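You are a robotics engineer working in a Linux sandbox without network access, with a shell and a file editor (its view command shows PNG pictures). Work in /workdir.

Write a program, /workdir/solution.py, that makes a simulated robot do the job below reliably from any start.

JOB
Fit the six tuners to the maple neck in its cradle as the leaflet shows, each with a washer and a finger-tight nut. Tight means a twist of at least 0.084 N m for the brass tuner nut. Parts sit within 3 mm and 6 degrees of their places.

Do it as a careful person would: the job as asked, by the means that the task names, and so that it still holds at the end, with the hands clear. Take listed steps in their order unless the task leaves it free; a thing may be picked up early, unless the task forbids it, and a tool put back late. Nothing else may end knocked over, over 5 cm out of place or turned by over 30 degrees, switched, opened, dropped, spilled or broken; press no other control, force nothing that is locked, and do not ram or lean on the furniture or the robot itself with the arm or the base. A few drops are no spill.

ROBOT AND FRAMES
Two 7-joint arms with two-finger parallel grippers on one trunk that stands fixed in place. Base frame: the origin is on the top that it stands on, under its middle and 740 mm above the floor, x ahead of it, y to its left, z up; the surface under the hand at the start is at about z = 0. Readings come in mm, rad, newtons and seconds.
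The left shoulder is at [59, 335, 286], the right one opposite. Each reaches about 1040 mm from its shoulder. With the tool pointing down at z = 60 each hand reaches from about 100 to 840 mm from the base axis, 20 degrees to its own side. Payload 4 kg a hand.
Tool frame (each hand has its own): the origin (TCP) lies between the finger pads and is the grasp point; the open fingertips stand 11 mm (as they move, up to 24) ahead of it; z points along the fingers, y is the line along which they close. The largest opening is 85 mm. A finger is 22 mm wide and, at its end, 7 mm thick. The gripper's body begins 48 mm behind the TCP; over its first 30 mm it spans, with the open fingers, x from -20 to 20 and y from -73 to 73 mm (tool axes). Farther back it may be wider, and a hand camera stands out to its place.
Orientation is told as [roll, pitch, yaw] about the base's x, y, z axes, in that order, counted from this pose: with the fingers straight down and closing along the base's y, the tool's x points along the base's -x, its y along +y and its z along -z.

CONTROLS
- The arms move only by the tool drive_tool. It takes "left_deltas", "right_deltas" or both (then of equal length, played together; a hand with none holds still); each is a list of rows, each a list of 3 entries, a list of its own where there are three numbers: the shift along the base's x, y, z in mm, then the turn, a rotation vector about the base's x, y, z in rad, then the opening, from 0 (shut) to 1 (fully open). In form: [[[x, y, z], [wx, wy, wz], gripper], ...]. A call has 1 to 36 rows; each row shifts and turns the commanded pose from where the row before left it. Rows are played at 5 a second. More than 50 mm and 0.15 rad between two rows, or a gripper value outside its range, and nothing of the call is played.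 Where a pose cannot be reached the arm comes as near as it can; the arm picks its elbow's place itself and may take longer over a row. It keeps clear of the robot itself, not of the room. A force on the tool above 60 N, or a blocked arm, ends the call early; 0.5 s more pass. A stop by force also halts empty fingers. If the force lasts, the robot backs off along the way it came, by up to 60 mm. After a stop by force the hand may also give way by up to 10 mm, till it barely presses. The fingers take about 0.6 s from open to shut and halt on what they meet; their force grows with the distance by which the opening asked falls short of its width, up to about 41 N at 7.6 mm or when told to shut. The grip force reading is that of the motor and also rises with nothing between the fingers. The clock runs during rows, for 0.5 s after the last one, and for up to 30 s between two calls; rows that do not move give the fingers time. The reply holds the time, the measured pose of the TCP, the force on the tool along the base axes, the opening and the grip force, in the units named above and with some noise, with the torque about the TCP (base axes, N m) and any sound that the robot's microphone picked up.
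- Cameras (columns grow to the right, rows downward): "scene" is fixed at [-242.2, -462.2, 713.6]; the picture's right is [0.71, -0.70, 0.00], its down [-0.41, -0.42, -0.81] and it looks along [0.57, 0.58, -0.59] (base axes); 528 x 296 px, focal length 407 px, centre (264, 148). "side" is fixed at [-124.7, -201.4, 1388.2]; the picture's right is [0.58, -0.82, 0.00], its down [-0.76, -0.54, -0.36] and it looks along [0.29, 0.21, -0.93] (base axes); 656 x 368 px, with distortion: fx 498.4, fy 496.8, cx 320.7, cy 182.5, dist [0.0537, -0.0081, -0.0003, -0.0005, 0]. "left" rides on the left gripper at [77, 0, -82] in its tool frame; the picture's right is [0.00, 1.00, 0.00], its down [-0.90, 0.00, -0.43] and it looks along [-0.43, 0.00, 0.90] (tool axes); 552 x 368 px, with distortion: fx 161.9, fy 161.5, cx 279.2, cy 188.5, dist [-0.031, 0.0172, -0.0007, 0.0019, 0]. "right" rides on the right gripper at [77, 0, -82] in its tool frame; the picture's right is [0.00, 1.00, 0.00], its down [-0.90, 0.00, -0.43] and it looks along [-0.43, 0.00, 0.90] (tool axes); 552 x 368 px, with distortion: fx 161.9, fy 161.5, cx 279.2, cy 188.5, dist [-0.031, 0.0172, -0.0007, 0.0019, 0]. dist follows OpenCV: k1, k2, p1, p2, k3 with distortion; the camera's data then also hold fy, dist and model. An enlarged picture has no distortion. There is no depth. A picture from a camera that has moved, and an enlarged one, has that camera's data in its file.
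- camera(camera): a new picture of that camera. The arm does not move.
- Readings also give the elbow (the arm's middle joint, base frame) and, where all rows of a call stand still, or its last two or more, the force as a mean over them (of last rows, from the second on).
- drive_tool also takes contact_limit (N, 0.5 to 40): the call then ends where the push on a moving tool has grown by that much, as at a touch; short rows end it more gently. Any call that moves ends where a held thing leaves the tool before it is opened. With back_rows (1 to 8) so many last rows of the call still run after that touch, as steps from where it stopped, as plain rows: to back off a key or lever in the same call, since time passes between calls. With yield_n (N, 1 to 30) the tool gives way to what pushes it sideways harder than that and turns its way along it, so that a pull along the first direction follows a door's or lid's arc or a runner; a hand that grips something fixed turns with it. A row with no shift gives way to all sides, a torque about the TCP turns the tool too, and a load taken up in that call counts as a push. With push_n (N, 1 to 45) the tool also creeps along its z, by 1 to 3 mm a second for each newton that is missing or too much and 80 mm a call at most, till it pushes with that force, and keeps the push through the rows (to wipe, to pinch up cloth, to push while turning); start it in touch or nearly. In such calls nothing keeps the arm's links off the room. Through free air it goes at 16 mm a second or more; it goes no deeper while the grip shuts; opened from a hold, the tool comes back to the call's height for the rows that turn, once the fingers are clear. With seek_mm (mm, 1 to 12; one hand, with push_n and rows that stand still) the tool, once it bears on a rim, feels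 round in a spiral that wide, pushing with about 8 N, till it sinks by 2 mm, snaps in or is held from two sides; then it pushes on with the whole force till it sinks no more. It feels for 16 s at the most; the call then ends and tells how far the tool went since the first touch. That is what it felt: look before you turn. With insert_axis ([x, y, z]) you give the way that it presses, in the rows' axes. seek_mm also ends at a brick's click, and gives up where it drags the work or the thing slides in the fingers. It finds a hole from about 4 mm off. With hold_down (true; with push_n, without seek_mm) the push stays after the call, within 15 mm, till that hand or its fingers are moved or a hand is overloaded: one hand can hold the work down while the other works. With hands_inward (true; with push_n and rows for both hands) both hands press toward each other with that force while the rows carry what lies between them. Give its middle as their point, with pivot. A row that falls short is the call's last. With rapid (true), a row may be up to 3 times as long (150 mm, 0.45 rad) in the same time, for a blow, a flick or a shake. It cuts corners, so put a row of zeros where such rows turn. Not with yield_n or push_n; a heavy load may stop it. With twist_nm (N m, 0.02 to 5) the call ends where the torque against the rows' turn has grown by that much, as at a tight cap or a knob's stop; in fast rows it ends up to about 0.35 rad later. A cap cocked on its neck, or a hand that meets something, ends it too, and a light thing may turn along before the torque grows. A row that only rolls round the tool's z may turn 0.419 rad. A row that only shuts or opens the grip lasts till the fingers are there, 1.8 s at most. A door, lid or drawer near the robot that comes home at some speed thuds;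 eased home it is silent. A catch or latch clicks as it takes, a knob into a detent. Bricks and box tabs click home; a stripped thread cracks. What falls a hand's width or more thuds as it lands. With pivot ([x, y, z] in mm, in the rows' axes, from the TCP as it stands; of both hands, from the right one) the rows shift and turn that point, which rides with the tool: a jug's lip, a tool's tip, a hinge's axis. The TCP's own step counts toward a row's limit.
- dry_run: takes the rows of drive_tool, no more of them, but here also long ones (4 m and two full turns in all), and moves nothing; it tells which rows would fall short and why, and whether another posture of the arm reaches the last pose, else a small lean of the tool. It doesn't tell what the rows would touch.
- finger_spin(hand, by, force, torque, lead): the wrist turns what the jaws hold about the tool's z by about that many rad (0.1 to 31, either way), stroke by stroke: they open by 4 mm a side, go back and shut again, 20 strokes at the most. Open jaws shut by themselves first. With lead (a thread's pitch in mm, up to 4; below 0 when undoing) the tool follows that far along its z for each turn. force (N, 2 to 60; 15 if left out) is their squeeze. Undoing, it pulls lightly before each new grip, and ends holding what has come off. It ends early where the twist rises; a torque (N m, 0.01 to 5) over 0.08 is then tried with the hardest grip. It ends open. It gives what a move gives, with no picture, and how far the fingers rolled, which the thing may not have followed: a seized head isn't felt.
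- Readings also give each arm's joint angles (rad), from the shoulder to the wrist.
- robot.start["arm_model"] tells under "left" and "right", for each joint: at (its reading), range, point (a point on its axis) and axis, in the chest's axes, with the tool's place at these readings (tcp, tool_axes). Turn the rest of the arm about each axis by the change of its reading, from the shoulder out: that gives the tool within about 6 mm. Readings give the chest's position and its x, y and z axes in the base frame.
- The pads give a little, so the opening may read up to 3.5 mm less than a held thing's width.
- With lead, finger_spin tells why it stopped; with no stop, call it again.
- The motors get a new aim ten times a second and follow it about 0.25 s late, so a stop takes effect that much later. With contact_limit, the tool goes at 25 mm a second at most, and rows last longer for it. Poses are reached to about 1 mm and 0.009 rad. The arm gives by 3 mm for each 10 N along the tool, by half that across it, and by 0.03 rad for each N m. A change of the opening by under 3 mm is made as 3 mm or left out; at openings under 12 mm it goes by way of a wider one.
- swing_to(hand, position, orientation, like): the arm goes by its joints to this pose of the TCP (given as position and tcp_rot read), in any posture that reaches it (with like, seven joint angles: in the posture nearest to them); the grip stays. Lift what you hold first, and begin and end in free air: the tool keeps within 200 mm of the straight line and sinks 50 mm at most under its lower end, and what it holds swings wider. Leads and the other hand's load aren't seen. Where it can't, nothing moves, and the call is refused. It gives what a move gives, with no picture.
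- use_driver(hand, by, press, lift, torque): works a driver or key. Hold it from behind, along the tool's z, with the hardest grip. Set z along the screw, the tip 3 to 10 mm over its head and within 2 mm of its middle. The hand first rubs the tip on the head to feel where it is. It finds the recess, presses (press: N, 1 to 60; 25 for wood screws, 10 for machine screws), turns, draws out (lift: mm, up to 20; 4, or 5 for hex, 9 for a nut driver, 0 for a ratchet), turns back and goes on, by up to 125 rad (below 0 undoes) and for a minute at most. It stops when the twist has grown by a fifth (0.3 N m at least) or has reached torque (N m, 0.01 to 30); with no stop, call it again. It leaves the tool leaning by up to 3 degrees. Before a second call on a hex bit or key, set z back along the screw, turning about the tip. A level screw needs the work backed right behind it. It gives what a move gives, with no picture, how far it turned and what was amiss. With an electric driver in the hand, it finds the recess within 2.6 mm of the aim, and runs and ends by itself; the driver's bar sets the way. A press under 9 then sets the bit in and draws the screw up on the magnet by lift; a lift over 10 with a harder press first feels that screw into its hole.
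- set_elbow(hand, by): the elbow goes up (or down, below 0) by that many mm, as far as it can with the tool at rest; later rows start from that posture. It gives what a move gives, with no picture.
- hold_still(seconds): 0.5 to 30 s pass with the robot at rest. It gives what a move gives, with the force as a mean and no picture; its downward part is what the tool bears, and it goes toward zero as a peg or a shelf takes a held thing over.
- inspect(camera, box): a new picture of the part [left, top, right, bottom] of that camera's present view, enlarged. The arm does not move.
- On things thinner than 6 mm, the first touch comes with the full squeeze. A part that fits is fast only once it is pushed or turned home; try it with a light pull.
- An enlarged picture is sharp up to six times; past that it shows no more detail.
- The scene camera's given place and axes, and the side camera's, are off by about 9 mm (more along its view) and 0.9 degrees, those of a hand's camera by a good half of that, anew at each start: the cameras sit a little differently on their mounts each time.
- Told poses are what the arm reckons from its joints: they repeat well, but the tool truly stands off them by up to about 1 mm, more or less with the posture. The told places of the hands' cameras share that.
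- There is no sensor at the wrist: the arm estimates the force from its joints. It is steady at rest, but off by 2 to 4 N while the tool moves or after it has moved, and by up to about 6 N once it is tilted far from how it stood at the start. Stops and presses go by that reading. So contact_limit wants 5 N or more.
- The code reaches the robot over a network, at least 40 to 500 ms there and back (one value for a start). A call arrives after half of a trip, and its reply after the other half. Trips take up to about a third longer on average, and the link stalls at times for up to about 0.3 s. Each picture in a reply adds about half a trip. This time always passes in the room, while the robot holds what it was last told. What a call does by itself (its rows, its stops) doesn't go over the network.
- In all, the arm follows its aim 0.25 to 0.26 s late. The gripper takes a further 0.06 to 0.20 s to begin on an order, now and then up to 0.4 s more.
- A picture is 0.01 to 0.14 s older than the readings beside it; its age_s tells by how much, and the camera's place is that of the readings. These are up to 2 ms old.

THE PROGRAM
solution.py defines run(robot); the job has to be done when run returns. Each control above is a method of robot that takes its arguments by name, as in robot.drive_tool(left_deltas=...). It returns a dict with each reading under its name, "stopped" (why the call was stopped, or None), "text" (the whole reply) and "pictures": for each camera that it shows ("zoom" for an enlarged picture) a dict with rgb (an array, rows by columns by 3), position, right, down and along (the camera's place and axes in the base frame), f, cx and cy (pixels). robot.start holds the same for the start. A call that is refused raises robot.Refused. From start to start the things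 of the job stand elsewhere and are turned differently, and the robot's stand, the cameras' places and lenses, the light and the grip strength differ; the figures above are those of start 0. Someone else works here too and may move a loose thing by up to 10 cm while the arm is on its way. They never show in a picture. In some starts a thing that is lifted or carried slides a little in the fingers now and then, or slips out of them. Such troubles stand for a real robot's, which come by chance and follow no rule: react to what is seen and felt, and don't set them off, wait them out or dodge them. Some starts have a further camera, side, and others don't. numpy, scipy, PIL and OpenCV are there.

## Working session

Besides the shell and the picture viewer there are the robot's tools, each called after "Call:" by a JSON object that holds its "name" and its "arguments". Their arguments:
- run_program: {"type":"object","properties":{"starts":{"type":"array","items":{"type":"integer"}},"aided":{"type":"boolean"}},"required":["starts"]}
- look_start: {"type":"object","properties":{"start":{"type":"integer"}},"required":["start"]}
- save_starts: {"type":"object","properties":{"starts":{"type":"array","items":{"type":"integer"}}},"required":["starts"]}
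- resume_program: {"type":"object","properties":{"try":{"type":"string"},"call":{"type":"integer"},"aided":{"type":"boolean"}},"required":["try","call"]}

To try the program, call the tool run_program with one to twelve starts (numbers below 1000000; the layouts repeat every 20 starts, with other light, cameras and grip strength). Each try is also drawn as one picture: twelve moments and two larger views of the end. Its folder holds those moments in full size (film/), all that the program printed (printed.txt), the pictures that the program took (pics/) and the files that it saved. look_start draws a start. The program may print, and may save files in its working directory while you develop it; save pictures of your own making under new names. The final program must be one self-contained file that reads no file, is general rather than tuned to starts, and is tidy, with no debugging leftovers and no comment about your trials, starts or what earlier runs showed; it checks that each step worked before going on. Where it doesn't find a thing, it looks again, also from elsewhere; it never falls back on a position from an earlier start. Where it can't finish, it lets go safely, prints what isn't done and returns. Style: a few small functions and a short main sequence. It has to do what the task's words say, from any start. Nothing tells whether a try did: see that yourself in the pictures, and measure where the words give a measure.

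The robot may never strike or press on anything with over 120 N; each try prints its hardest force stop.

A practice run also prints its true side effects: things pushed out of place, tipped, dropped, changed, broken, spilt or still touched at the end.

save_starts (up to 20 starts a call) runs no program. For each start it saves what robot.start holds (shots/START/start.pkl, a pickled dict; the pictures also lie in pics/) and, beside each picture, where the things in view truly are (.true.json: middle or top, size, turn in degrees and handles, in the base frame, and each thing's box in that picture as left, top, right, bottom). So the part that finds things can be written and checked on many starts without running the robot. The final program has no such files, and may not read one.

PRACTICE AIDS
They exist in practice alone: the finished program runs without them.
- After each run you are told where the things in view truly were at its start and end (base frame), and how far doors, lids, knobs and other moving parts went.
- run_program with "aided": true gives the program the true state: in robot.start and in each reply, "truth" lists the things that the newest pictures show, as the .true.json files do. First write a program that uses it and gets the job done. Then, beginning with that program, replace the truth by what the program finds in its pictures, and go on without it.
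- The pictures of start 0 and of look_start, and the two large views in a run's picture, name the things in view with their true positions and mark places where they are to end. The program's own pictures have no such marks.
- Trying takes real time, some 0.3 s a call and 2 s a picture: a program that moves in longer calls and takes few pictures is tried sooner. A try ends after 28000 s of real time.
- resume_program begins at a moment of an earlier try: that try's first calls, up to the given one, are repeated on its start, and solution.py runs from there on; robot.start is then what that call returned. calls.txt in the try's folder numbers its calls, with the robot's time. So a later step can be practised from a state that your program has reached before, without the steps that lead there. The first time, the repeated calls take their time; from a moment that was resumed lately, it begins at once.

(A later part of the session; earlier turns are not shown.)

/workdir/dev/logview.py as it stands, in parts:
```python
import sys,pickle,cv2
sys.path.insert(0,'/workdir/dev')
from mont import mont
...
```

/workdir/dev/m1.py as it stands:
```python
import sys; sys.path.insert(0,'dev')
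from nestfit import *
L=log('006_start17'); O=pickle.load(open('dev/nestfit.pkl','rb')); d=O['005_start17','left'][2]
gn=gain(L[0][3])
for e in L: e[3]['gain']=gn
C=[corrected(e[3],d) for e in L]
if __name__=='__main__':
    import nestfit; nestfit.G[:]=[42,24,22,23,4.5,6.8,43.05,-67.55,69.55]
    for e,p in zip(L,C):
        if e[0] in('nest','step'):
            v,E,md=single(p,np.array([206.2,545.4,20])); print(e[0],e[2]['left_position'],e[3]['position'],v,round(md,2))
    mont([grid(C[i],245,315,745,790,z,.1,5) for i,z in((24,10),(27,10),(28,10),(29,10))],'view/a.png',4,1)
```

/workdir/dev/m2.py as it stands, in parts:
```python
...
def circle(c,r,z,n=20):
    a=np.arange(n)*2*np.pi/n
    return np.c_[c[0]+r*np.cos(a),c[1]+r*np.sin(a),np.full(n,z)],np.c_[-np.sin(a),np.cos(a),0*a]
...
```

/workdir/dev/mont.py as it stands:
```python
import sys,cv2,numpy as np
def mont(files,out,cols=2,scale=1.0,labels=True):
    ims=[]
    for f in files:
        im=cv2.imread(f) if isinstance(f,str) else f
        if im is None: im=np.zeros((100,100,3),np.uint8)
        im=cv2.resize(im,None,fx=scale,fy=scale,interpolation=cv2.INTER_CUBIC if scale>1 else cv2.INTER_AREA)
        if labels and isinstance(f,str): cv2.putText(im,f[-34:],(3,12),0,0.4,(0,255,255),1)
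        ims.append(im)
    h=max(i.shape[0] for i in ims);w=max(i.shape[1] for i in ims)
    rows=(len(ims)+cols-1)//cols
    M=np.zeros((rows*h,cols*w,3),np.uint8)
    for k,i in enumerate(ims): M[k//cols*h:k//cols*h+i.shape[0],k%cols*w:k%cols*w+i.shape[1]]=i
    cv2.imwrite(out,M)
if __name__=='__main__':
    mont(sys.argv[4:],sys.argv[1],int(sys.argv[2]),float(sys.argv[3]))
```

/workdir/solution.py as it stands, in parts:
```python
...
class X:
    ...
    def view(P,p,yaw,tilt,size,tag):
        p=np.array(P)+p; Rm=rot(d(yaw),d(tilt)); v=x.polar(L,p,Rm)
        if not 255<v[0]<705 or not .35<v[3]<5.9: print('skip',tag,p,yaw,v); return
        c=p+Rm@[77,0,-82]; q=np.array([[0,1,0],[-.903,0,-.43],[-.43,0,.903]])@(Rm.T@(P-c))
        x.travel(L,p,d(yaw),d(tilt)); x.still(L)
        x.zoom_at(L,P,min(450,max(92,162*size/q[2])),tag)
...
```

View /workdir/view/a.png

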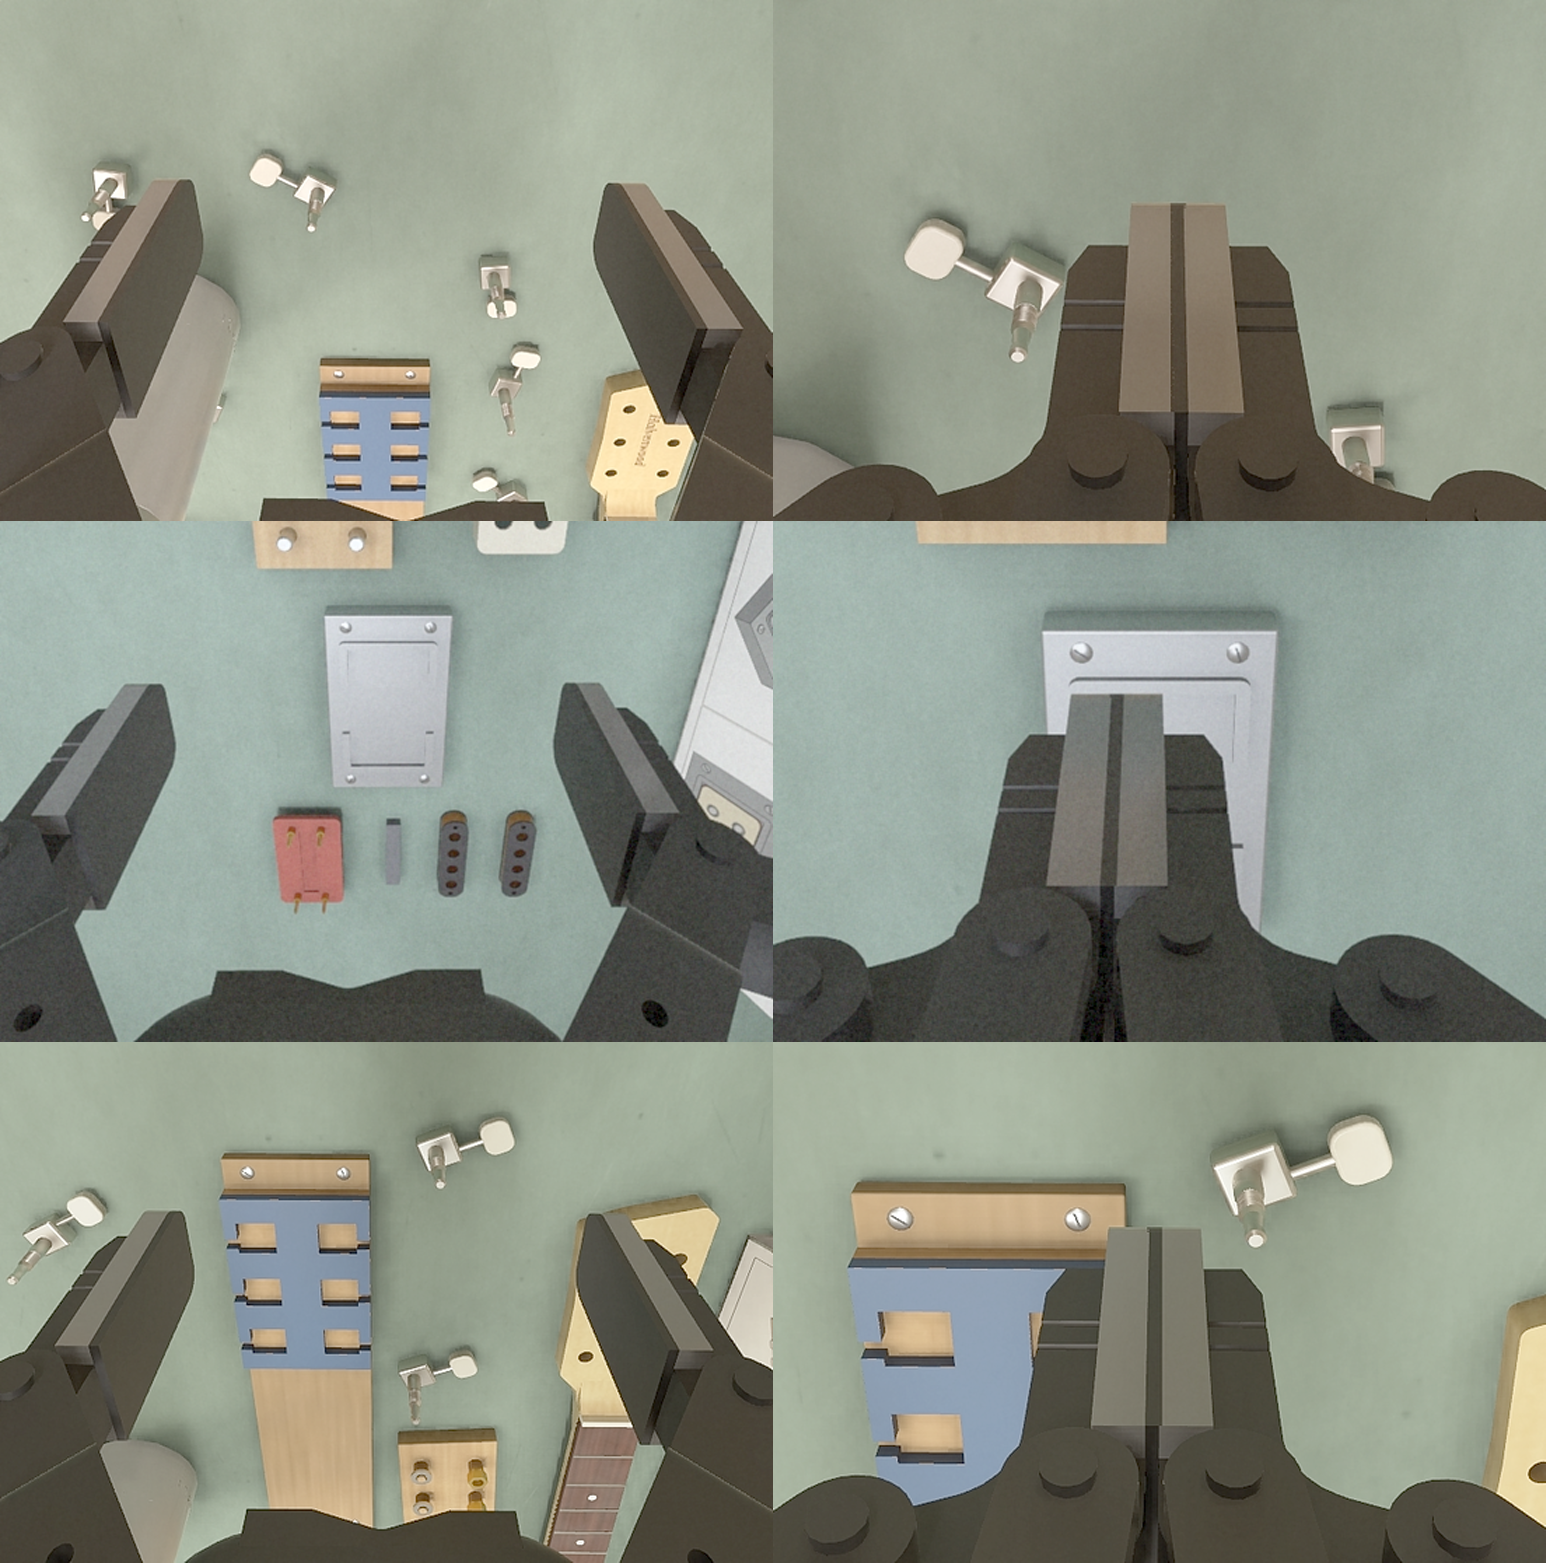

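View /workdir/view/b.png

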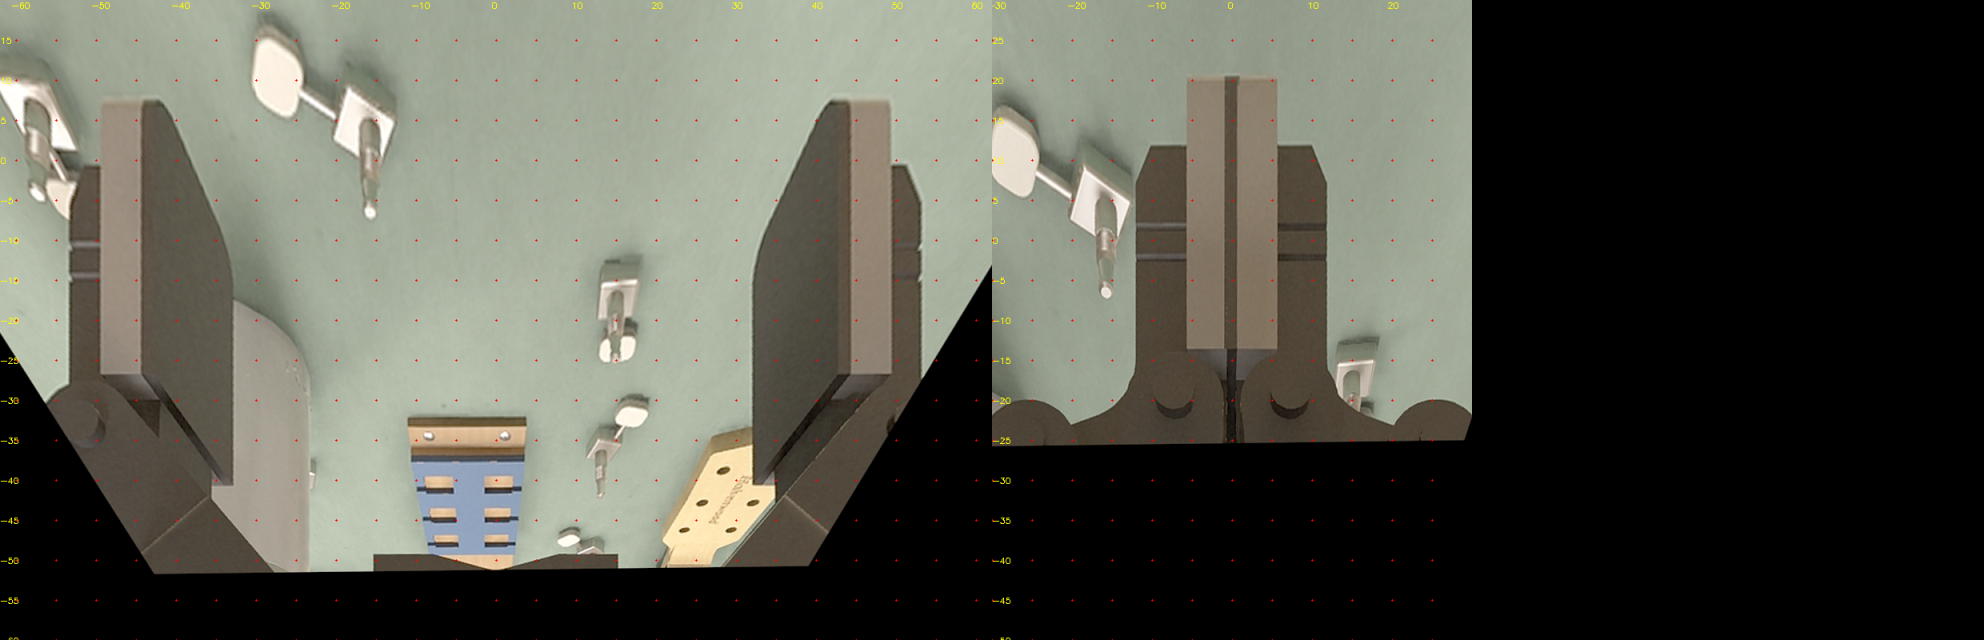

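```bash
mkdir -p /workdir/src && cd /workdir && cat > src/a_head.py <<'E'
"""Fits six tuners to a guitar neck: tuners into the nest, neck over the posts, washers, nuts.

Lengths are in mm, angles in rad, and poses are 4 x 4 matrices in the base frame. Things are found
by laying the edges of their shapes over the pictures of the hand cameras.
"""
import itertools
from collections import namedtuple

import cv2
import numpy as np
from numpy.linalg import inv, norm
from scipy import fft, ndimage
from scipy.spatial.transform import Rotation

DEG = np.pi / 180
UP = np.array([0., 0., 1.])


class Trouble(Exception):
    """A step did not work out."""


# ---------------------------------------------------------------- poses

def pose(x=0., y=0., z=0., yaw=0., pitch=0., roll=0.):
    matrix = np.eye(4)
    matrix[:3, :3] = Rotation.from_euler('xyz', [roll, pitch, yaw]).as_matrix()
    matrix[:3, 3] = x, y, z
    return matrix


def place(frame, points):
    return np.asarray(points, float) @ frame[:3, :3].T + frame[:3, 3]


def moved(frame, by):
    return pose(*by) @ frame


def yaw_of(frame):
    return np.arctan2(-frame[0, 1], frame[1, 1])


def turn_between(a, b):
    return Rotation.from_matrix(b[:3, :3] @ a[:3, :3].T).as_rotvec()


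def apart(a, b):
    """Distance between two poses, seen from above."""
    return norm(a[:2, 3] - b[:2, 3])

E
cat > src/b_shapes.py <<'E'

# ---------------------------------------------------------------- shapes
# A shape takes the eye's place in its own frame and gives its edges: pairs of close points.

def line(*corners, step=2.5):
    edges = []
    for a, b in zip(np.array(corners[:-1], float), np.array(corners[1:], float)):
        count = max(1, round(norm(b - a) / step))
        at = a + np.outer((np.arange(count) + 1) / (count + 1), b - a)
        edges.append(np.stack([at, at + .1 * (b - a) / norm(b - a)], 1))
    return np.concatenate(edges)


def flat(corners, z, step=2.5):
    return line(*[(x, y, z) for x, y in corners], step=step)


def ring(x, y, z, radius, count=16, stretch=1., squareness=2.):
    angle = (np.arange(count)[:, None] + [.5, .51]) * 2 * np.pi / count
    cos, sin = np.cos(angle), np.sin(angle)
    radius = radius / (abs(cos) ** squareness + abs(sin) ** squareness) ** (1 / squareness)
    return np.stack([x + radius * cos, y + stretch * radius * sin, z + 0 * angle], -1)


def rod(a, b, radius, eye):
    side = np.cross(np.subtract(b, a), eye - a)
    side *= radius / norm(side)
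    return np.concatenate([line(a + side, b + side), line(a - side, b - side)])


def facing(edges, eye):
    """How squarely the eye sees the wall under each edge of an anticlockwise outline."""
    outward, sight = np.cross(edges[:, 1] - edges[:, 0], UP), eye - edges[:, 0]
    return (outward * sight).sum(1) / norm(outward, axis=1) / norm(sight, axis=1)


def both_sides(edges, axis):
    return np.concatenate([edges, edges * np.where(np.arange(3) == axis, -1, 1)])


def finger_shape(eye):
    """The open fingers and the palm, in the tool frame."""
    return both_sides(np.concatenate([
        line((11, 43.4, 7.2), (11, 49.3, 7.2), (11, 49.3, -26.7), (11, 43.4, -26.7), step=1.7),
        line((11, 53.4, -16), (11, 53.4, -26)),
        line((-11, 42.5, 3), (-11, 42.5, -26)),
        line((5, 42.5, 11), (-5, 42.5, 11)),
        line((20, 7, -54.5), (20, 13.5, -54.5), step=1.2)]), 1)


def nest_shape(eye):
    """The top of the blue nest; the origin is at its middle."""
    corners = [(0, -67.5), (43, -67.5)]
    for y in (-42, 0, 42):
        corners += [(43, y - 7.9), (35.5, y - 7.9), (35.5, y - 11), (12.5, y - 11), (12.5, y + 11),
                    (35.5, y + 11), (35.5, y - 1.1), (43, y - 1.1)]
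    return both_sides(flat(corners + [(43, 69.5), (0, 69.5)], 0, 5), 0)


def tuner_body(side):
    """Key, shaft and housing; the origin is under the post and x points to the key."""
    def shape(eye):
        eye = eye * [1, side, 1]
        key = ring(35.2, 6, 6.25, 8.66, 28, 1.21, 3.1)
        key[..., 2] -= 2 * np.tanh(6 * facing(key, eye))[:, None]
        housing = flat([(13.2, -8.3), (13.2, 11.3), (-7.8, 11.3), (-7.8, -8.3), (13.2, -8.3)], 11.3)
        shaft = rod((15, 6, 6.25), (26, 6, 6.25), 1.75, eye)
        return np.concatenate([key, housing, shaft]) * [1, side, 1]
    return shape


def tuner_shape(side):
    def shape(eye):
        return np.concatenate([tuner_body(side)(eye), ring(0, 0, 45, 2, 10),
                               rod((0, 0, 22), (0, 0, 33), 4, eye)])
    return shape


HOLES = [(x, y) for y in (-42, 0, 42) for x in (-22, 22)]


def head_shape(eye):
    """The face of the headstock; the origin is amid the holes and y points to the tip."""
    outline = flat([(28, -68), (37, -59), (36.7, 2), (39, 73), (29, 81), (-12, 71), (-39, 61),
                    (-36.7, 2), (-37, -59), (-28, -68)], 0, 8)
    return np.concatenate([outline] + [ring(x, y, 0, 5.1, 12) for x, y in HOLES])


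def neck_shape(eye):
    sides = both_sides(line((21.5, -92, 14), (27.5, -537, 14), step=10), 0)
    dots = [ring(0, y, 14, 3, 8) for y in (-175.5, -234.5, -287, -334)]
    return np.concatenate([head_shape(eye), sides] + dots)


def washer_shape(eye):
    """The origin is on the top face, as for the nut."""
    rim = ring(0, 0, 0, 8, 28)
    rim[..., 2] -= 1.6 * (facing(rim, eye) > 0)[:, None]
    return np.concatenate([rim, ring(0, 0, 0, 4.35, 16)])


def nut_shape(eye):
    corners = [(7.5 * np.cos(a), 7.5 * np.sin(a)) for a in np.arange(7) * 60 * DEG]
    return np.concatenate([flat(corners, 0, 1.5), ring(0, 0, 0, 4.35, 16)])

E
cat > src/c_vision.py <<'E'

# ---------------------------------------------------------------- seeing

FAINT = .05  # an edge this steep, in log brightness per pixel, counts half
Sighting = namedtuple('Sighting', 'score pose shape')


def camera_pose(picture):
    matrix = pose(*picture['position'])
    axes = np.column_stack([picture['right'], picture['down'], picture['along']])
    matrix[:3, :3] = Rotation.from_matrix(axes).as_matrix()
    return matrix


class View:
    """An undistorted picture with the pose of its camera."""

    def __init__(self, picture, correction):
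        self.camera = camera_pose(picture) @ correction
        self.focal, self.centre = picture['f'], np.array([picture['cx'], picture['cy']]) - .5
        self.image = np.log(picture['rgb'].astype(np.float32) + 20)

    def eye(self, frame):
        return place(inv(frame), self.camera[:3, 3])

    def pixels(self, frame, points):
        ahead = place(inv(self.camera) @ frame, points)
        return self.centre + self.focal * ahead[..., :2] / np.maximum(ahead[..., 2:], 1)

    def shows(self, pixels):
        return ((pixels > 2) & (pixels < np.subtract(self.image.shape[1::-1], 3))).all(-1)

    def colours(self, pixels):
        return cv2.remap(self.image, pixels.astype(np.float32), None, cv2.INTER_LINEAR,
                         borderMode=cv2.BORDER_REPLICATE)


def edge_field(view, frame, ticks):
    """Edges on the frame's xy plane, as complex numbers of twice their normal's angle."""
    fine = np.add.outer(ticks, np.array([-.25, .25]) * (ticks[1] - ticks[0])).ravel()
    pixels = view.pixels(frame, np.stack(np.meshgrid(fine, fine, 0.), -1)[:, :, 0])
    image = cv2.resize(view.colours(pixels), (len(ticks),) * 2, interpolation=cv2.INTER_AREA)
    slope = (cv2.Sobel(image, -1, 1, 0) + 1j * cv2.Sobel(image, -1, 0, 1)) / 8
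    field = (slope ** 2).sum(2) * view.shows(pixels[::2, ::2])
    return ndimage.gaussian_filter(field / (abs(field) + FAINT ** 2), .7).astype(np.complex64)


def search(view, guesses, frame, reach, grain=1., count=1):
    """Slides each guess (shape, pose) over the frame's xy plane; gives the best matches."""
    eye, outlines = view.eye(frame), []
    for shape, guess in guesses:
        edges = place(inv(frame) @ guess, shape(view.eye(guess)))
        outlines.append((eye + (edges - eye) * eye[2] / (eye[2] - edges[..., 2:]))[..., :2])
    size = fft.next_fast_len(2 * int((reach + max(abs(o).max() for o in outlines)) / grain) + 4)
    ticks = (np.arange(size) - size // 2) * grain
    field = fft.fft2(edge_field(view, frame, ticks))
    best, winner = np.zeros((size, size)), np.zeros((size, size), int)
    for index, outline in enumerate(outlines):
        stamp = np.zeros((size, size), np.complex64)
        cells = np.round(outline[:, 0] / grain).astype(int)
        normal = (outline[:, 1] - outline[:, 0]) @ [1j, -1]
        np.add.at(stamp, (cells[:, 1], cells[:, 0]), (normal / abs(normal)) ** 2 / len(cells))
        score = fft.ifft2(field * fft.fft2(stamp).conj()).real
        winner[score > best] = index
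        best = np.maximum(best, score)
    best[np.hypot(*np.meshgrid(ticks, ticks)) > reach] = 0
    rows, columns = np.nonzero((best == ndimage.maximum_filter(best, int(12 / grain))) & (best > 0))
    found = []
    for i in np.argsort(-best[rows, columns])[:count]:
        shape, guess = guesses[winner[rows[i], columns[i]]]
        shift = frame[:3, :2] @ ticks[[columns[i], rows[i]]]
        found.append(Sighting(best[rows[i], columns[i]], moved(guess, shift), shape))
    return found


def nearby_edges(view, pixels, blur):
    """For each edge of a shape: its normal, the way to the picture's edge and how clear that is."""
    along = pixels[:, 1] - pixels[:, 0]
    along /= norm(along, axis=1, keepdims=True) + 1e-9
    normal = along[:, ::-1] * [-1, 1]
    steps = np.arange(-np.ceil(3 * blur) - 1, np.ceil(3 * blur) + 1.1, .5)
    across = pixels[:, :1] + normal[:, None] * steps[:, None]
    profile = np.mean([view.colours(across + k * along[:, None]) for k in (-1.5, 0, 1.5)], 0)
    slope = norm(profile[:, 2:] - profile[:, :-2], axis=2) ** 2
    peak = (slope[:, 1:-1] >= slope[:, :-2]) & (slope[:, 1:-1] > slope[:, 2:])
    strength = slope[:, 1:-1] / (slope[:, 1:-1] + FAINT ** 2)
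    weight = peak * strength ** 2 * np.exp(-.5 * (steps[2:-2] / blur) ** 2)
    offset = weight @ steps[2:-2] / (weight.sum(1) + 1e-9)
    return normal, offset, weight.max(1) * view.shows(pixels[:, 0])


def fit(view, shape, start, spread, slack=1.5):
    """Refines a pose; spread tells how far x, y, z, yaw, pitch and roll may be off."""
    change, probes = np.zeros(6), np.diag([.1, .1, .1, .001, .001, .001])
    middle = place(start, shape(view.eye(start))[:, 0].mean(0))
    scale = view.focal / norm(middle - view.camera[:3, 3])
    sharp = max(1., .2 * scale)
    for blur in np.r_[np.geomspace(max(slack * scale, sharp), sharp, 8), [sharp] * 3]:
        frame = start @ pose(*change)
        edges = shape(view.eye(frame))
        pixels = view.pixels(frame, edges)
        normal, offset, weight = nearby_edges(view, pixels, blur)
        shifts = [view.pixels(start @ pose(*change + p), edges[:, 0]) - pixels[:, 0] for p in probes]
        slopes = (np.array(shifts) * normal).sum(2).T / probes.diagonal() * spread
        weighted = slopes.T * weight / blur ** 2
        change = spread * np.linalg.solve(weighted @ slopes + np.eye(6), weighted @ (
            offset + slopes @ (change / np.maximum(spread, 1e-9))))
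    score = weight.sum() / max(view.shows(pixels[:, 0]).sum(), .6 * len(weight))
    return Sighting(score, start @ pose(*change), shape)

E
cat > dev/build.py <<'E'
import glob,sys
def text(extra=()):
    return ''.join(open(f).read() for f in sorted(glob.glob('/workdir/src/*.py')))+''.join('\n'+open(f).read() for f in extra)
if __name__=='__main__':
    open('/workdir/solution.py','w').write(text(sys.argv[1:]).rstrip()+'\n')
E
cat > dev/core.py <<'E'
import sys; sys.path.insert(0,'/workdir/dev')
import build as _b, pickle, json, glob, time
exec(compile(_b.text(),'solution','exec'),globals())
from mont import mont
np.set_printoptions(precision=2,suppress=True,linewidth=170)
def six(T):
    r,p,y=Rotation.from_matrix(T[:3,:3]).as_euler('xyz')/DEG
    return np.r_[T[:3,3],y,p,r]
def rgb(view): return np.clip(np.exp(view.image)-20,0,255).astype('u1')
def draw(view,sights,scale=1.5,text='',gamma=.8):
    im=(255*(rgb(view)[...,::-1]/255)**gamma).astype('u1')
    im=cv2.resize(im,None,fx=scale,fy=scale,interpolation=cv2.INTER_CUBIC)
    for s in sights:
        px=view.pixels(s.pose,s.shape(view.eye(s.pose)))[:,0]
        for u in px:
            if abs(u).max()<3000: cv2.circle(im,tuple(int(a) for a in ((u+.5)*scale-.5)*16),16,(0,0,255),-1,cv2.LINE_AA,4)
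        u=px.mean(0)*scale
        if abs(u).max()<3000: cv2.putText(im,'%.2f'%s.score,(int(u[0]),int(u[1])),0,.45,(255,255,0),1)
    cv2.putText(im,text,(3,14),0,.45,(0,255,255),1)
    return im
E
cat > dev/t1.py <<'E'
from core import *
import m1
C=m1.C; I=np.eye(4)
V=lambda i:View(C[i],I)
ims=[]
def test(i,guesses,frame,reach,spread,grain=1.,count=1,final=None):
    t=time.time(); v=V(i); S=search(v,guesses,frame,reach,grain,count); t1=time.time(); F=[]
    for s in S:
        f=fit(v,final(s) if final else s.shape,s.pose,np.array(spread)); F.append(f)
        print(i,'%.2f'%s.score,six(s.pose)[:4],'-> %.2f'%f.score,six(f.pose),'%.2f %.2f s'%(t1-t,time.time()-t1))
    ims.append(draw(v,F,1.1,str(i)))
B={s:tuner_body(s) for s in(1,-1)}
for i in range(24,31):
    f=pose(275,766,7)
    test(i,[(B[s],f@pose(0,0,0,a)@pose(-18,0,-7)) for s in B for a in np.arange(60)*6*DEG],f,20,[3,3,0,.1,0,0],final=lambda s:tuner_shape(1 if s.shape is B[1] else -1))
for i in (31,33,35,36):
    f=pose(410,520,14); test(i,[(head_shape,f@pose(0,0,0,a*DEG)) for a in range(-9,10,3)],f,30,[3,3,2,.1,.02,.02])
for i in (2,3,4,5):
    f=pose(200,540,20); test(i,[(nest_shape,f@pose(0,0,0,a*DEG)) for a in range(-9,10,3)],f,30,[3,3,2,.1,.02,.02])
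mont(ims,'view/a.png',3,1); ims=[]
for i in range(39,44):
    f=pose(310,345,21.6); test(i,[(washer_shape,f)],f,50,[2,2,0,0,0,0],.6,4)
    f=pose(310,345,26); test(i,[(nut_shape,f@pose(0,0,0,a*DEG)) for a in range(0,60,6)],f,50,[2,2,0,.1,0,0],.6,4)
mont(ims,'view/b.png',3,1)
E
python3 dev/t1.py
```

```text
24 0.79 [260.099 763.882   0.     -6.   ] -> 0.55 [260.1  764.27   0.    -6.54   0.     0.  ] 0.04 0.01 s
25 0.73 [259.099 764.882   0.     -6.   ] -> 0.67 [259.95  764.787   0.     -6.981   0.      0.   ] 0.05 0.01 s
26 0.75 [260.099 763.882   0.     -6.   ] -> 0.65 [260.167 763.735   0.     -6.124   0.      0.   ] 0.05 0.01 s
27 0.75 [260.099 763.882   0.     -6.   ] -> 0.74 [259.973 763.946   0.     -6.467   0.      0.   ] 0.05 0.01 s
28 0.68 [260.099 763.882   0.     -6.   ] -> 0.65 [260.357 763.737   0.     -6.175   0.      0.   ] 0.05 0.01 s
29 0.60 [260.099 763.882   0.     -6.   ] -> 0.51 [259.795 764.264   0.     -6.7     0.      0.   ] 0.05 0.01 s
30 0.71 [259.099 763.882   0.     -6.   ] -> 0.67 [260.018 764.296   0.     -6.815   0.      0.   ] 0.05 0.01 s
31 0.66 [417. 527.  14.   0.] -> 0.97 [417.266 527.139  14.724  -0.026   0.199   0.188] 0.02 0.01 s
33 0.90 [417. 527.  14.   0.] -> 0.92 [416.922 527.233  14.684  -0.012   0.077  -0.359] 0.02 0.01 s
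35 0.74 [418. 527.  14.   0.] -> 0.97 [417.282 527.002  14.744   0.005   0.061   0.096] 0.02 0.01 s
36 0.43 [417. 528.  14.   0.] -> 0.71 [416.484 527.057  15.678   0.193   0.042   0.4  ] 0.02 0.01 s
2 0.67 [207. 545.  20.   0.] -> 0.87 [206.511 545.308  20.026   0.021  -0.013   0.1  ] 0.02 0.01 s
3 0.75 [206. 545.  20.   0.] -> 0.88 [205.908 545.546  20.492   0.088   0.255  -0.062] 0.02 0.02 s
4 0.85 [207. 545.  20.   0.] -> 0.88 [206.437 545.081  20.431   0.065  -0.025   0.081] 0.02 0.02 s
5 0.75 [206. 545.  20.   0.] -> 0.88 [205.941 545.247  19.919  -0.012   0.493   0.088] 0.02 0.02 s
39 0.88 [289.6 324.6  21.6   0. ] -> 0.90 [289.3   324.606  21.6     0.      0.      0.   ] 0.01 0.01 s
39 0.88 [286.6 364.8  21.6   0. ] -> 0.89 [286.746 364.814  21.6     0.      0.      0.   ] 0.01 0.01 s
39 0.68 [329.2 368.4  21.6   0. ] -> 0.53 [328.954 368.465  21.6     0.      0.      0.   ] 0.01 0.02 s
39 0.61 [331.6 327.6  21.6   0. ] -> 0.45 [331.725 327.559  21.6     0.      0.      0.   ] 0.01 0.02 s
39 0.86 [331.6 327.6  26.    6. ] -> 0.82 [331.62  327.351  26.      4.125   0.      0.   ] 0.02 0.01 s
39 0.79 [329.2 367.8  26.    6. ] -> 0.86 [328.999 367.486  26.      4.704   0.      0.   ] 0.02 0.01 s
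39 0.49 [290.2 325.2  26.    6. ] -> 0.28 [289.87  325.841  26.      1.904   0.      0.   ] 0.02 0.02 s
39 0.45 [288.4 364.2  26.   54. ] -> 0.29 [289.173 364.232  26.     50.845   0.      0.   ] 0.02 0.03 s
40 0.89 [289.  324.   21.6   0. ] -> 0.87 [289.15  323.872  21.6     0.      0.      0.   ] 0.01 0.01 s
40 0.87 [286.6 363.6  21.6   0. ] -> 0.89 [286.517 364.041  21.6     0.      0.      0.   ] 0.01 0.01 s
40 0.65 [328.6 366.   21.6   0. ] -> 0.51 [328.788 365.963  21.6     0.      0.      0.   ] 0.01 0.02 s
40 0.58 [331.6 324.6  21.6   0. ] -> 0.54 [331.535 324.369  21.6     0.      0.      0.   ] 0.01 0.03 s
40 0.84 [331.6 326.4  26.    6. ] -> 0.88 [331.388 326.567  26.      3.523   0.      0.   ] 0.02 0.01 s
40 0.82 [328.6 366.6  26.    6. ] -> 0.86 [328.783 366.803  26.      3.398   0.      0.   ] 0.02 0.01 s
40 0.51 [290.8 326.4  26.   24. ] -> 0.29 [291.774 326.942  26.     23.388   0.      0.   ] 0.02 0.02 s
40 0.50 [288.4 365.4  26.   24. ] -> 0.31 [289.207 365.779  26.     22.178   0.      0.   ] 0.02 0.03 s
41 0.91 [289.6 324.   21.6   0. ] -> 0.89 [289.49  324.142  21.6     0.      0.      0.   ] 0.01 0.01 s
41 0.61 [329.8 366.6  21.6   0. ] -> 0.48 [330.315 366.578  21.6     0.      0.      0.   ] 0.01 0.01 s
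41 0.50 [332.8 325.8  21.6   0. ] -> 0.39 [332.488 325.768  21.6     0.      0.      0.   ] 0.01 0.02 s
41 0.24 [332.8 384.6  21.6   0. ] -> 0.13 [332.5   384.462  21.6     0.      0.      0.   ] 0.01 0.03 s
41 0.75 [329.2 367.2  26.    6. ] -> 0.81 [329.107 367.047  26.      3.885   0.      0.   ] 0.02 0.01 s
41 0.71 [331.6 327.   26.    6. ] -> 0.81 [331.758 326.833  26.      4.288   0.      0.   ] 0.02 0.01 s
41 0.50 [289.  326.4  26.    6. ] -> 0.28 [288.659 327.341  26.      3.579   0.      0.   ] 0.02 0.02 s
41 0.37 [331.6 300.   26.   12. ] -> 0.25 [331.534 299.563  26.      7.178   0.      0.   ] 0.02 0.03 s
42 0.73 [289.  323.4  21.6   0. ] -> 0.78 [289.286 323.565  21.6     0.      0.      0.   ] 0.01 0.01 s
42 0.69 [286.6 363.6  21.6   0. ] -> 0.82 [286.713 363.891  21.6     0.      0.      0.   ] 0.01 0.01 s
42 0.55 [328.6 363.   21.6   0. ] -> 0.54 [328.947 362.697  21.6     0.      0.      0.   ] 0.01 0.02 s
42 0.48 [296.2 298.2  21.6   0. ] -> 0.37 [295.307 298.314  21.6     0.      0.      0.   ] 0.01 0.03 s
42 0.79 [329.2 366.   26.    6. ] -> 0.85 [328.952 366.366  26.      4.251   0.      0.   ] 0.02 0.01 s
42 0.77 [331.6 325.8  26.    6. ] -> 0.87 [331.589 325.908  26.      4.528   0.      0.   ] 0.02 0.01 s
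42 0.62 [298.6 307.2  26.   36. ] -> 0.65 [298.413 306.624  26.     32.15    0.      0.   ] 0.02 0.02 s
42 0.61 [296.8 342.6  26.   36. ] -> 0.49 [296.228 342.636  26.     38.867   0.      0.   ] 0.02 0.03 s
43 0.80 [286.6 366.   21.6   0. ] -> 0.87 [286.597 365.604  21.6     0.      0.      0.   ] 0.01 0.01 s
43 0.74 [289.6 325.8  21.6   0. ] -> 0.80 [289.268 325.155  21.6     0.      0.      0.   ] 0.01 0.01 s
43 0.46 [331.6 331.8  21.6   0. ] -> 0.47 [331.76  332.184  21.6     0.      0.      0.   ] 0.01 0.02 s
43 0.45 [329.2 375.   21.6   0. ] -> 0.53 [328.909 374.701  21.6     0.      0.      0.   ] 0.01 0.02 s
43 0.77 [329.2 368.4  26.    6. ] -> 0.89 [329.03  368.73   26.      3.346   0.      0.   ] 0.02 0.01 s
43 0.76 [331.6 328.2  26.    6. ] -> 0.78 [331.63 328.14  26.     4.45   0.     0.  ] 0.02 0.01 s
43 0.56 [329.8 349.8  26.    6. ] -> 0.41 [329.295 350.147  26.      5.913   0.      0.   ] 0.02 0.02 s
43 0.53 [288.4 360.   26.   24. ] -> 0.37 [288.09  360.38   26.     20.795   0.      0.   ] 0.02 0.03 s
```

View /workdir/view/a.png

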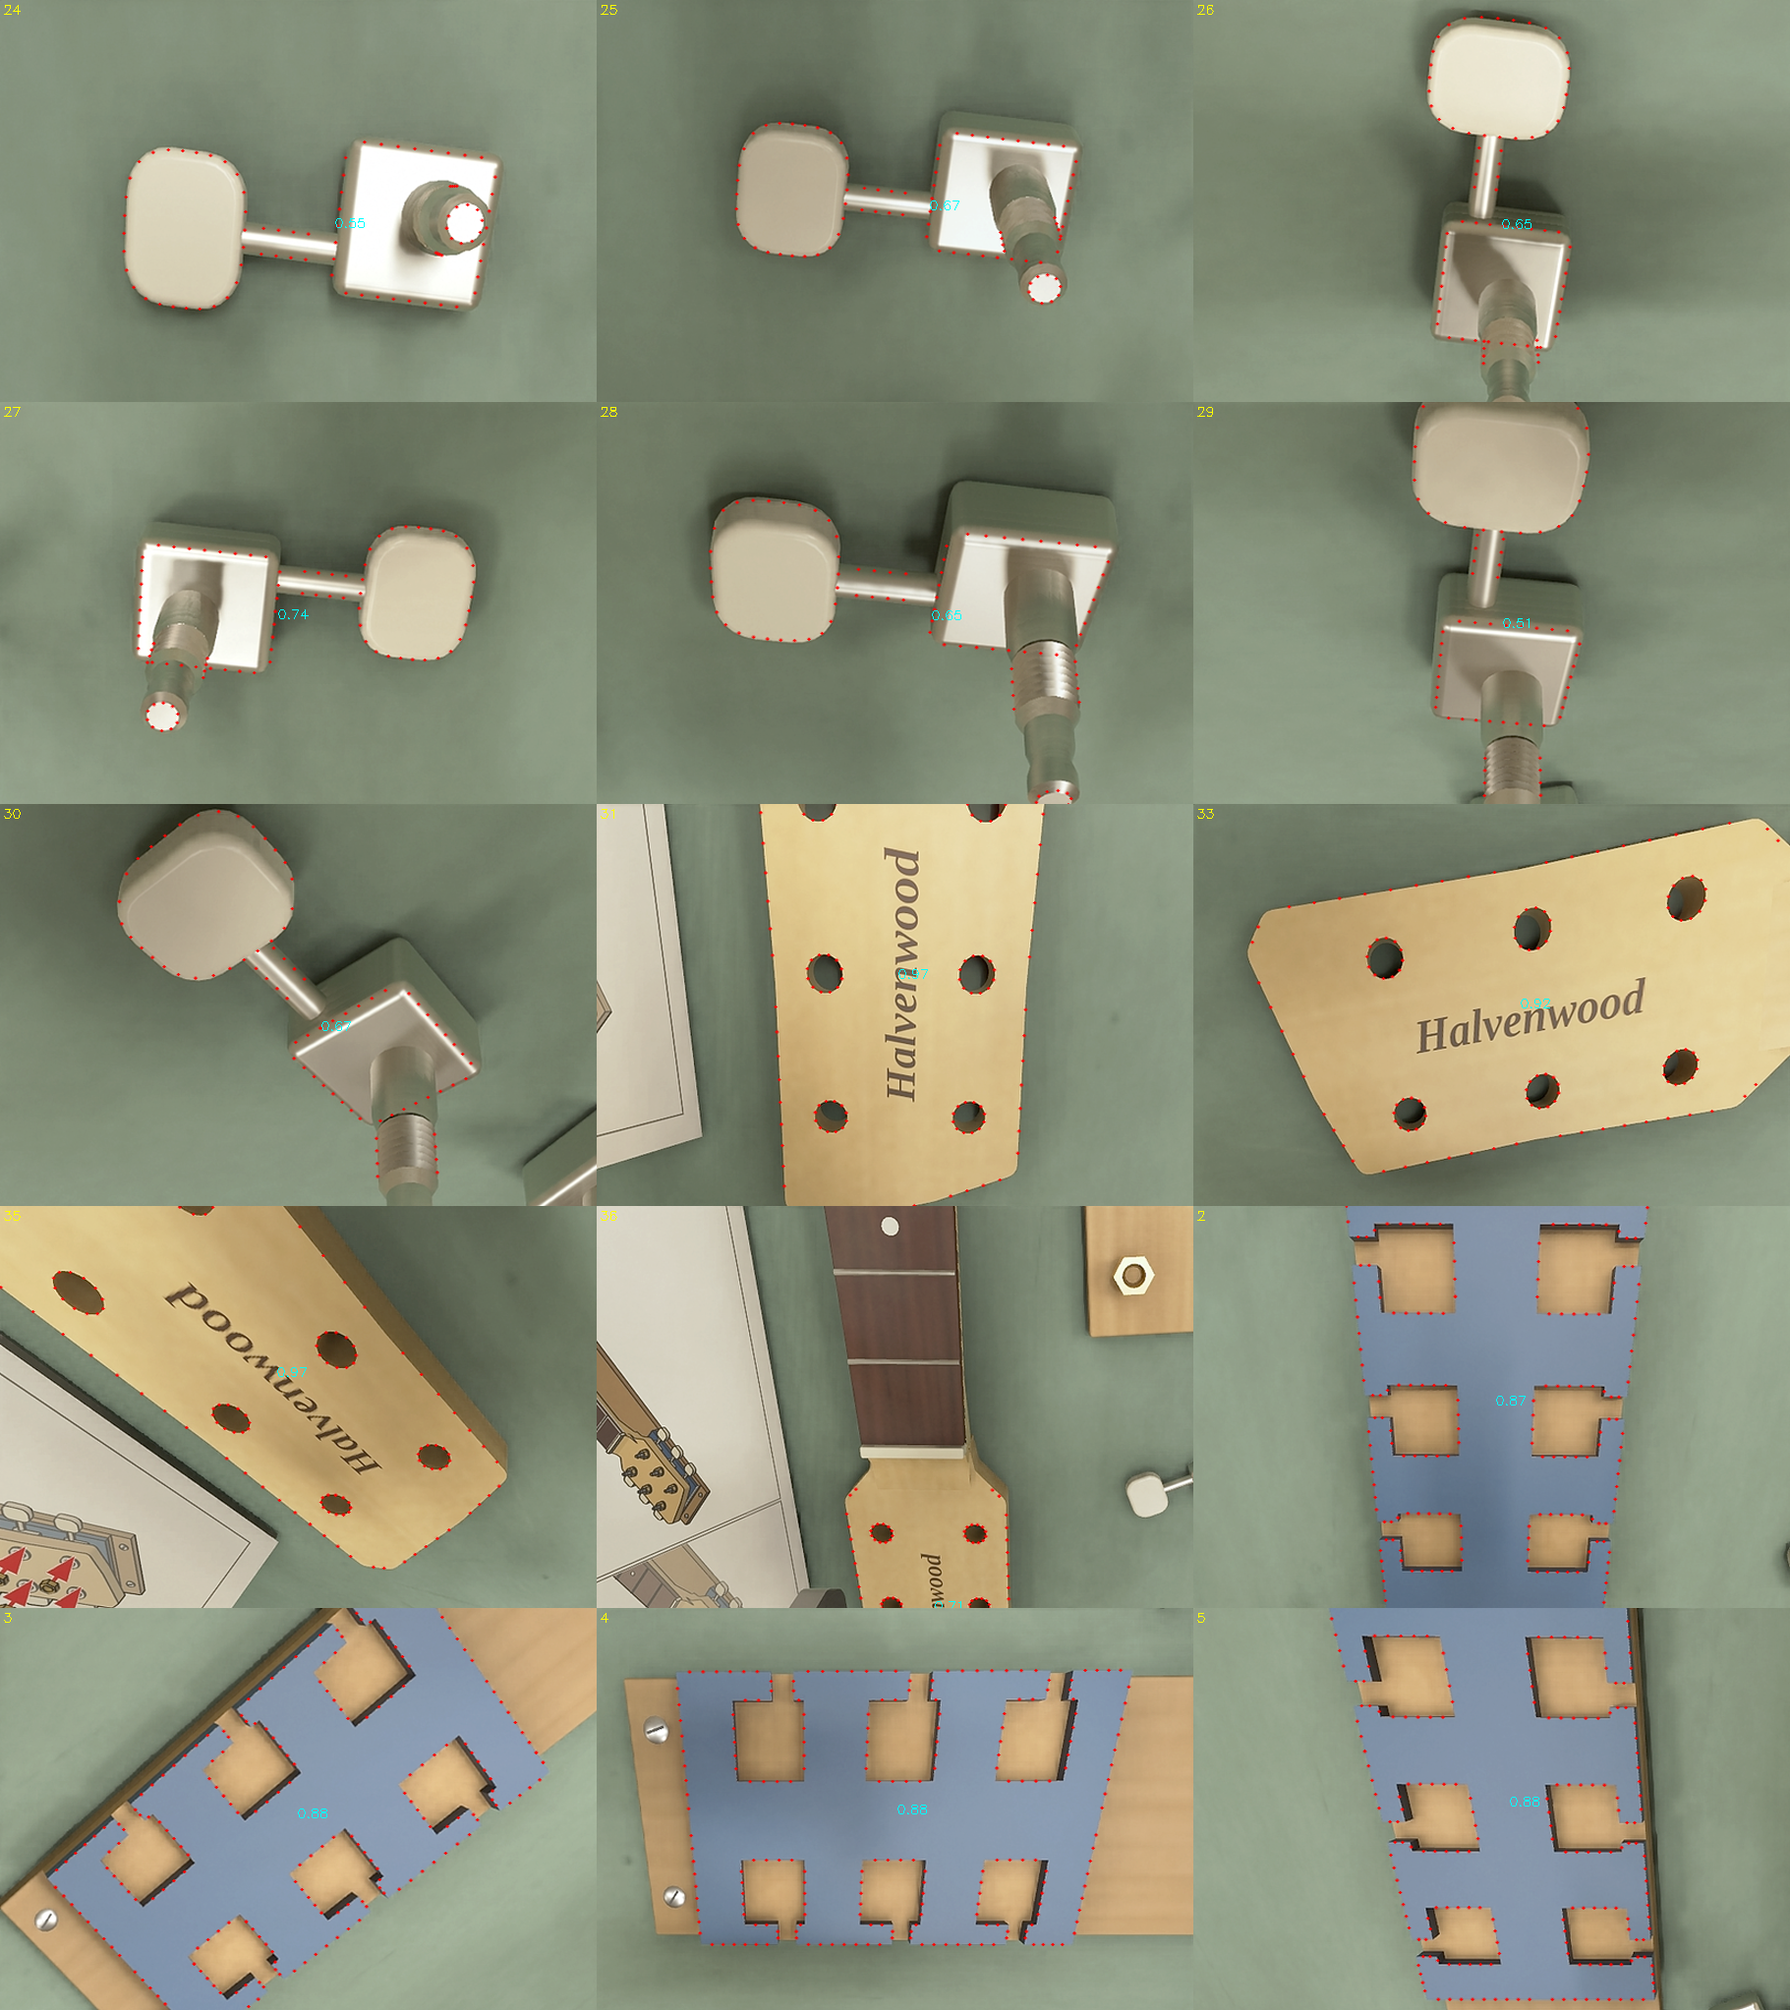

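```bash
cd /workdir && cat > dev/t2.py <<'E'
from core import *
import fing
from scipy.optimize import least_squares
I=np.eye(4)
def model(g):
    a,b,t,u,o,fy,tz,px,pz,py,fx,kx,ky0,kz0,ky1,kz1=g
    return both_sides(np.concatenate([
        L((11,a,t),(11,b,t),3),L((11,b,5),(11,b,-26),10),L((11,b,u),(11,a,u),3),L((11,a,0),(11,a,-26),6),
        L((11,o,-16),(11,o,-26),4),L((fx,fy,4),(fx,fy,-26),10),L((6,fy,tz),(-6,fy,tz),5),
        L((px,8,pz),(px,py,pz),5),L((kx,ky0,kz0),(kx,ky1,kz1),6)]),1)
def L(a,b,n): return line(a,b,step=norm(np.subtract(a,b))/n)
g0=np.array([43.5,49.3,7.2,-26.7,53.4,42.5,11,14.5,-51,14.8,-11,14,34,-44,28,-51.])
V=[View(E['open'][0],I) for _,_,E in fing.D]
def run(g0):
    g=g0.copy(); d=np.zeros((len(V),6))
    for blur in (5,4,3,2,1.5,1,1,1):
        E=[]
        for v,dd in zip(V,d):
            px=v.pixels(v.camera@pose(*dd)@inv(v.camera),model(g)); n,o,w=nearby_edges(v,px,blur); E.append((px[:,0]+n*o[:,None],n,w))
        def res(x):
            g=x[:len(g0)]; d=x[len(g0):].reshape(-1,6)
            return np.concatenate([((v.pixels(v.camera@pose(*dd)@inv(v.camera),model(g)[:,0])-q)*n).sum(1)*np.sqrt(w)/.3 for v,dd,(q,n,w) in zip(V,d,E)]+[(d/[.3,.3,.5,.002,.002,.002]).ravel(),(g-g0)/2])
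        s=least_squares(res,np.r_[g,d.ravel()],loss='soft_l1'); g=s.x[:len(g0)]; d=s.x[len(g0):].reshape(-1,6)
    print(g); print(np.c_[d[:,:3],d[:,3:]*1000]); return g,d
g,d=run(g0)
mont([draw(v,[Sighting(0,v.camera@pose(*dd)@inv(v.camera),lambda e:model(g))],1.6,gamma=.6) for v,dd in list(zip(V,d))[::2]],'view/a.png',2,1)
E
python3 dev/t2.py
```

```text
[ 44.243  49.476   7.06  -27.153  53.126  42.471   9.594  12.332 -50.354  14.683 -10.178   9.541  34.228 -44.091  28.189 -51.09 ]
[[-0.197 -0.631  0.315 -0.465  1.042 -4.53 ]
 [-0.703 -0.353 -0.373 -2.153  4.354 -3.013]
 [-0.179  0.05  -0.02  -1.581  2.132  0.156]
 [-0.447 -0.097  0.055 -3.477  4.72  -1.79 ]
 [-0.436  0.353  0.147 -0.733  2.122  0.311]
 [-0.236  0.322 -0.078 -1.712  0.379  1.835]
 [-0.275  0.101 -0.15  -2.627  0.75   1.256]]
```

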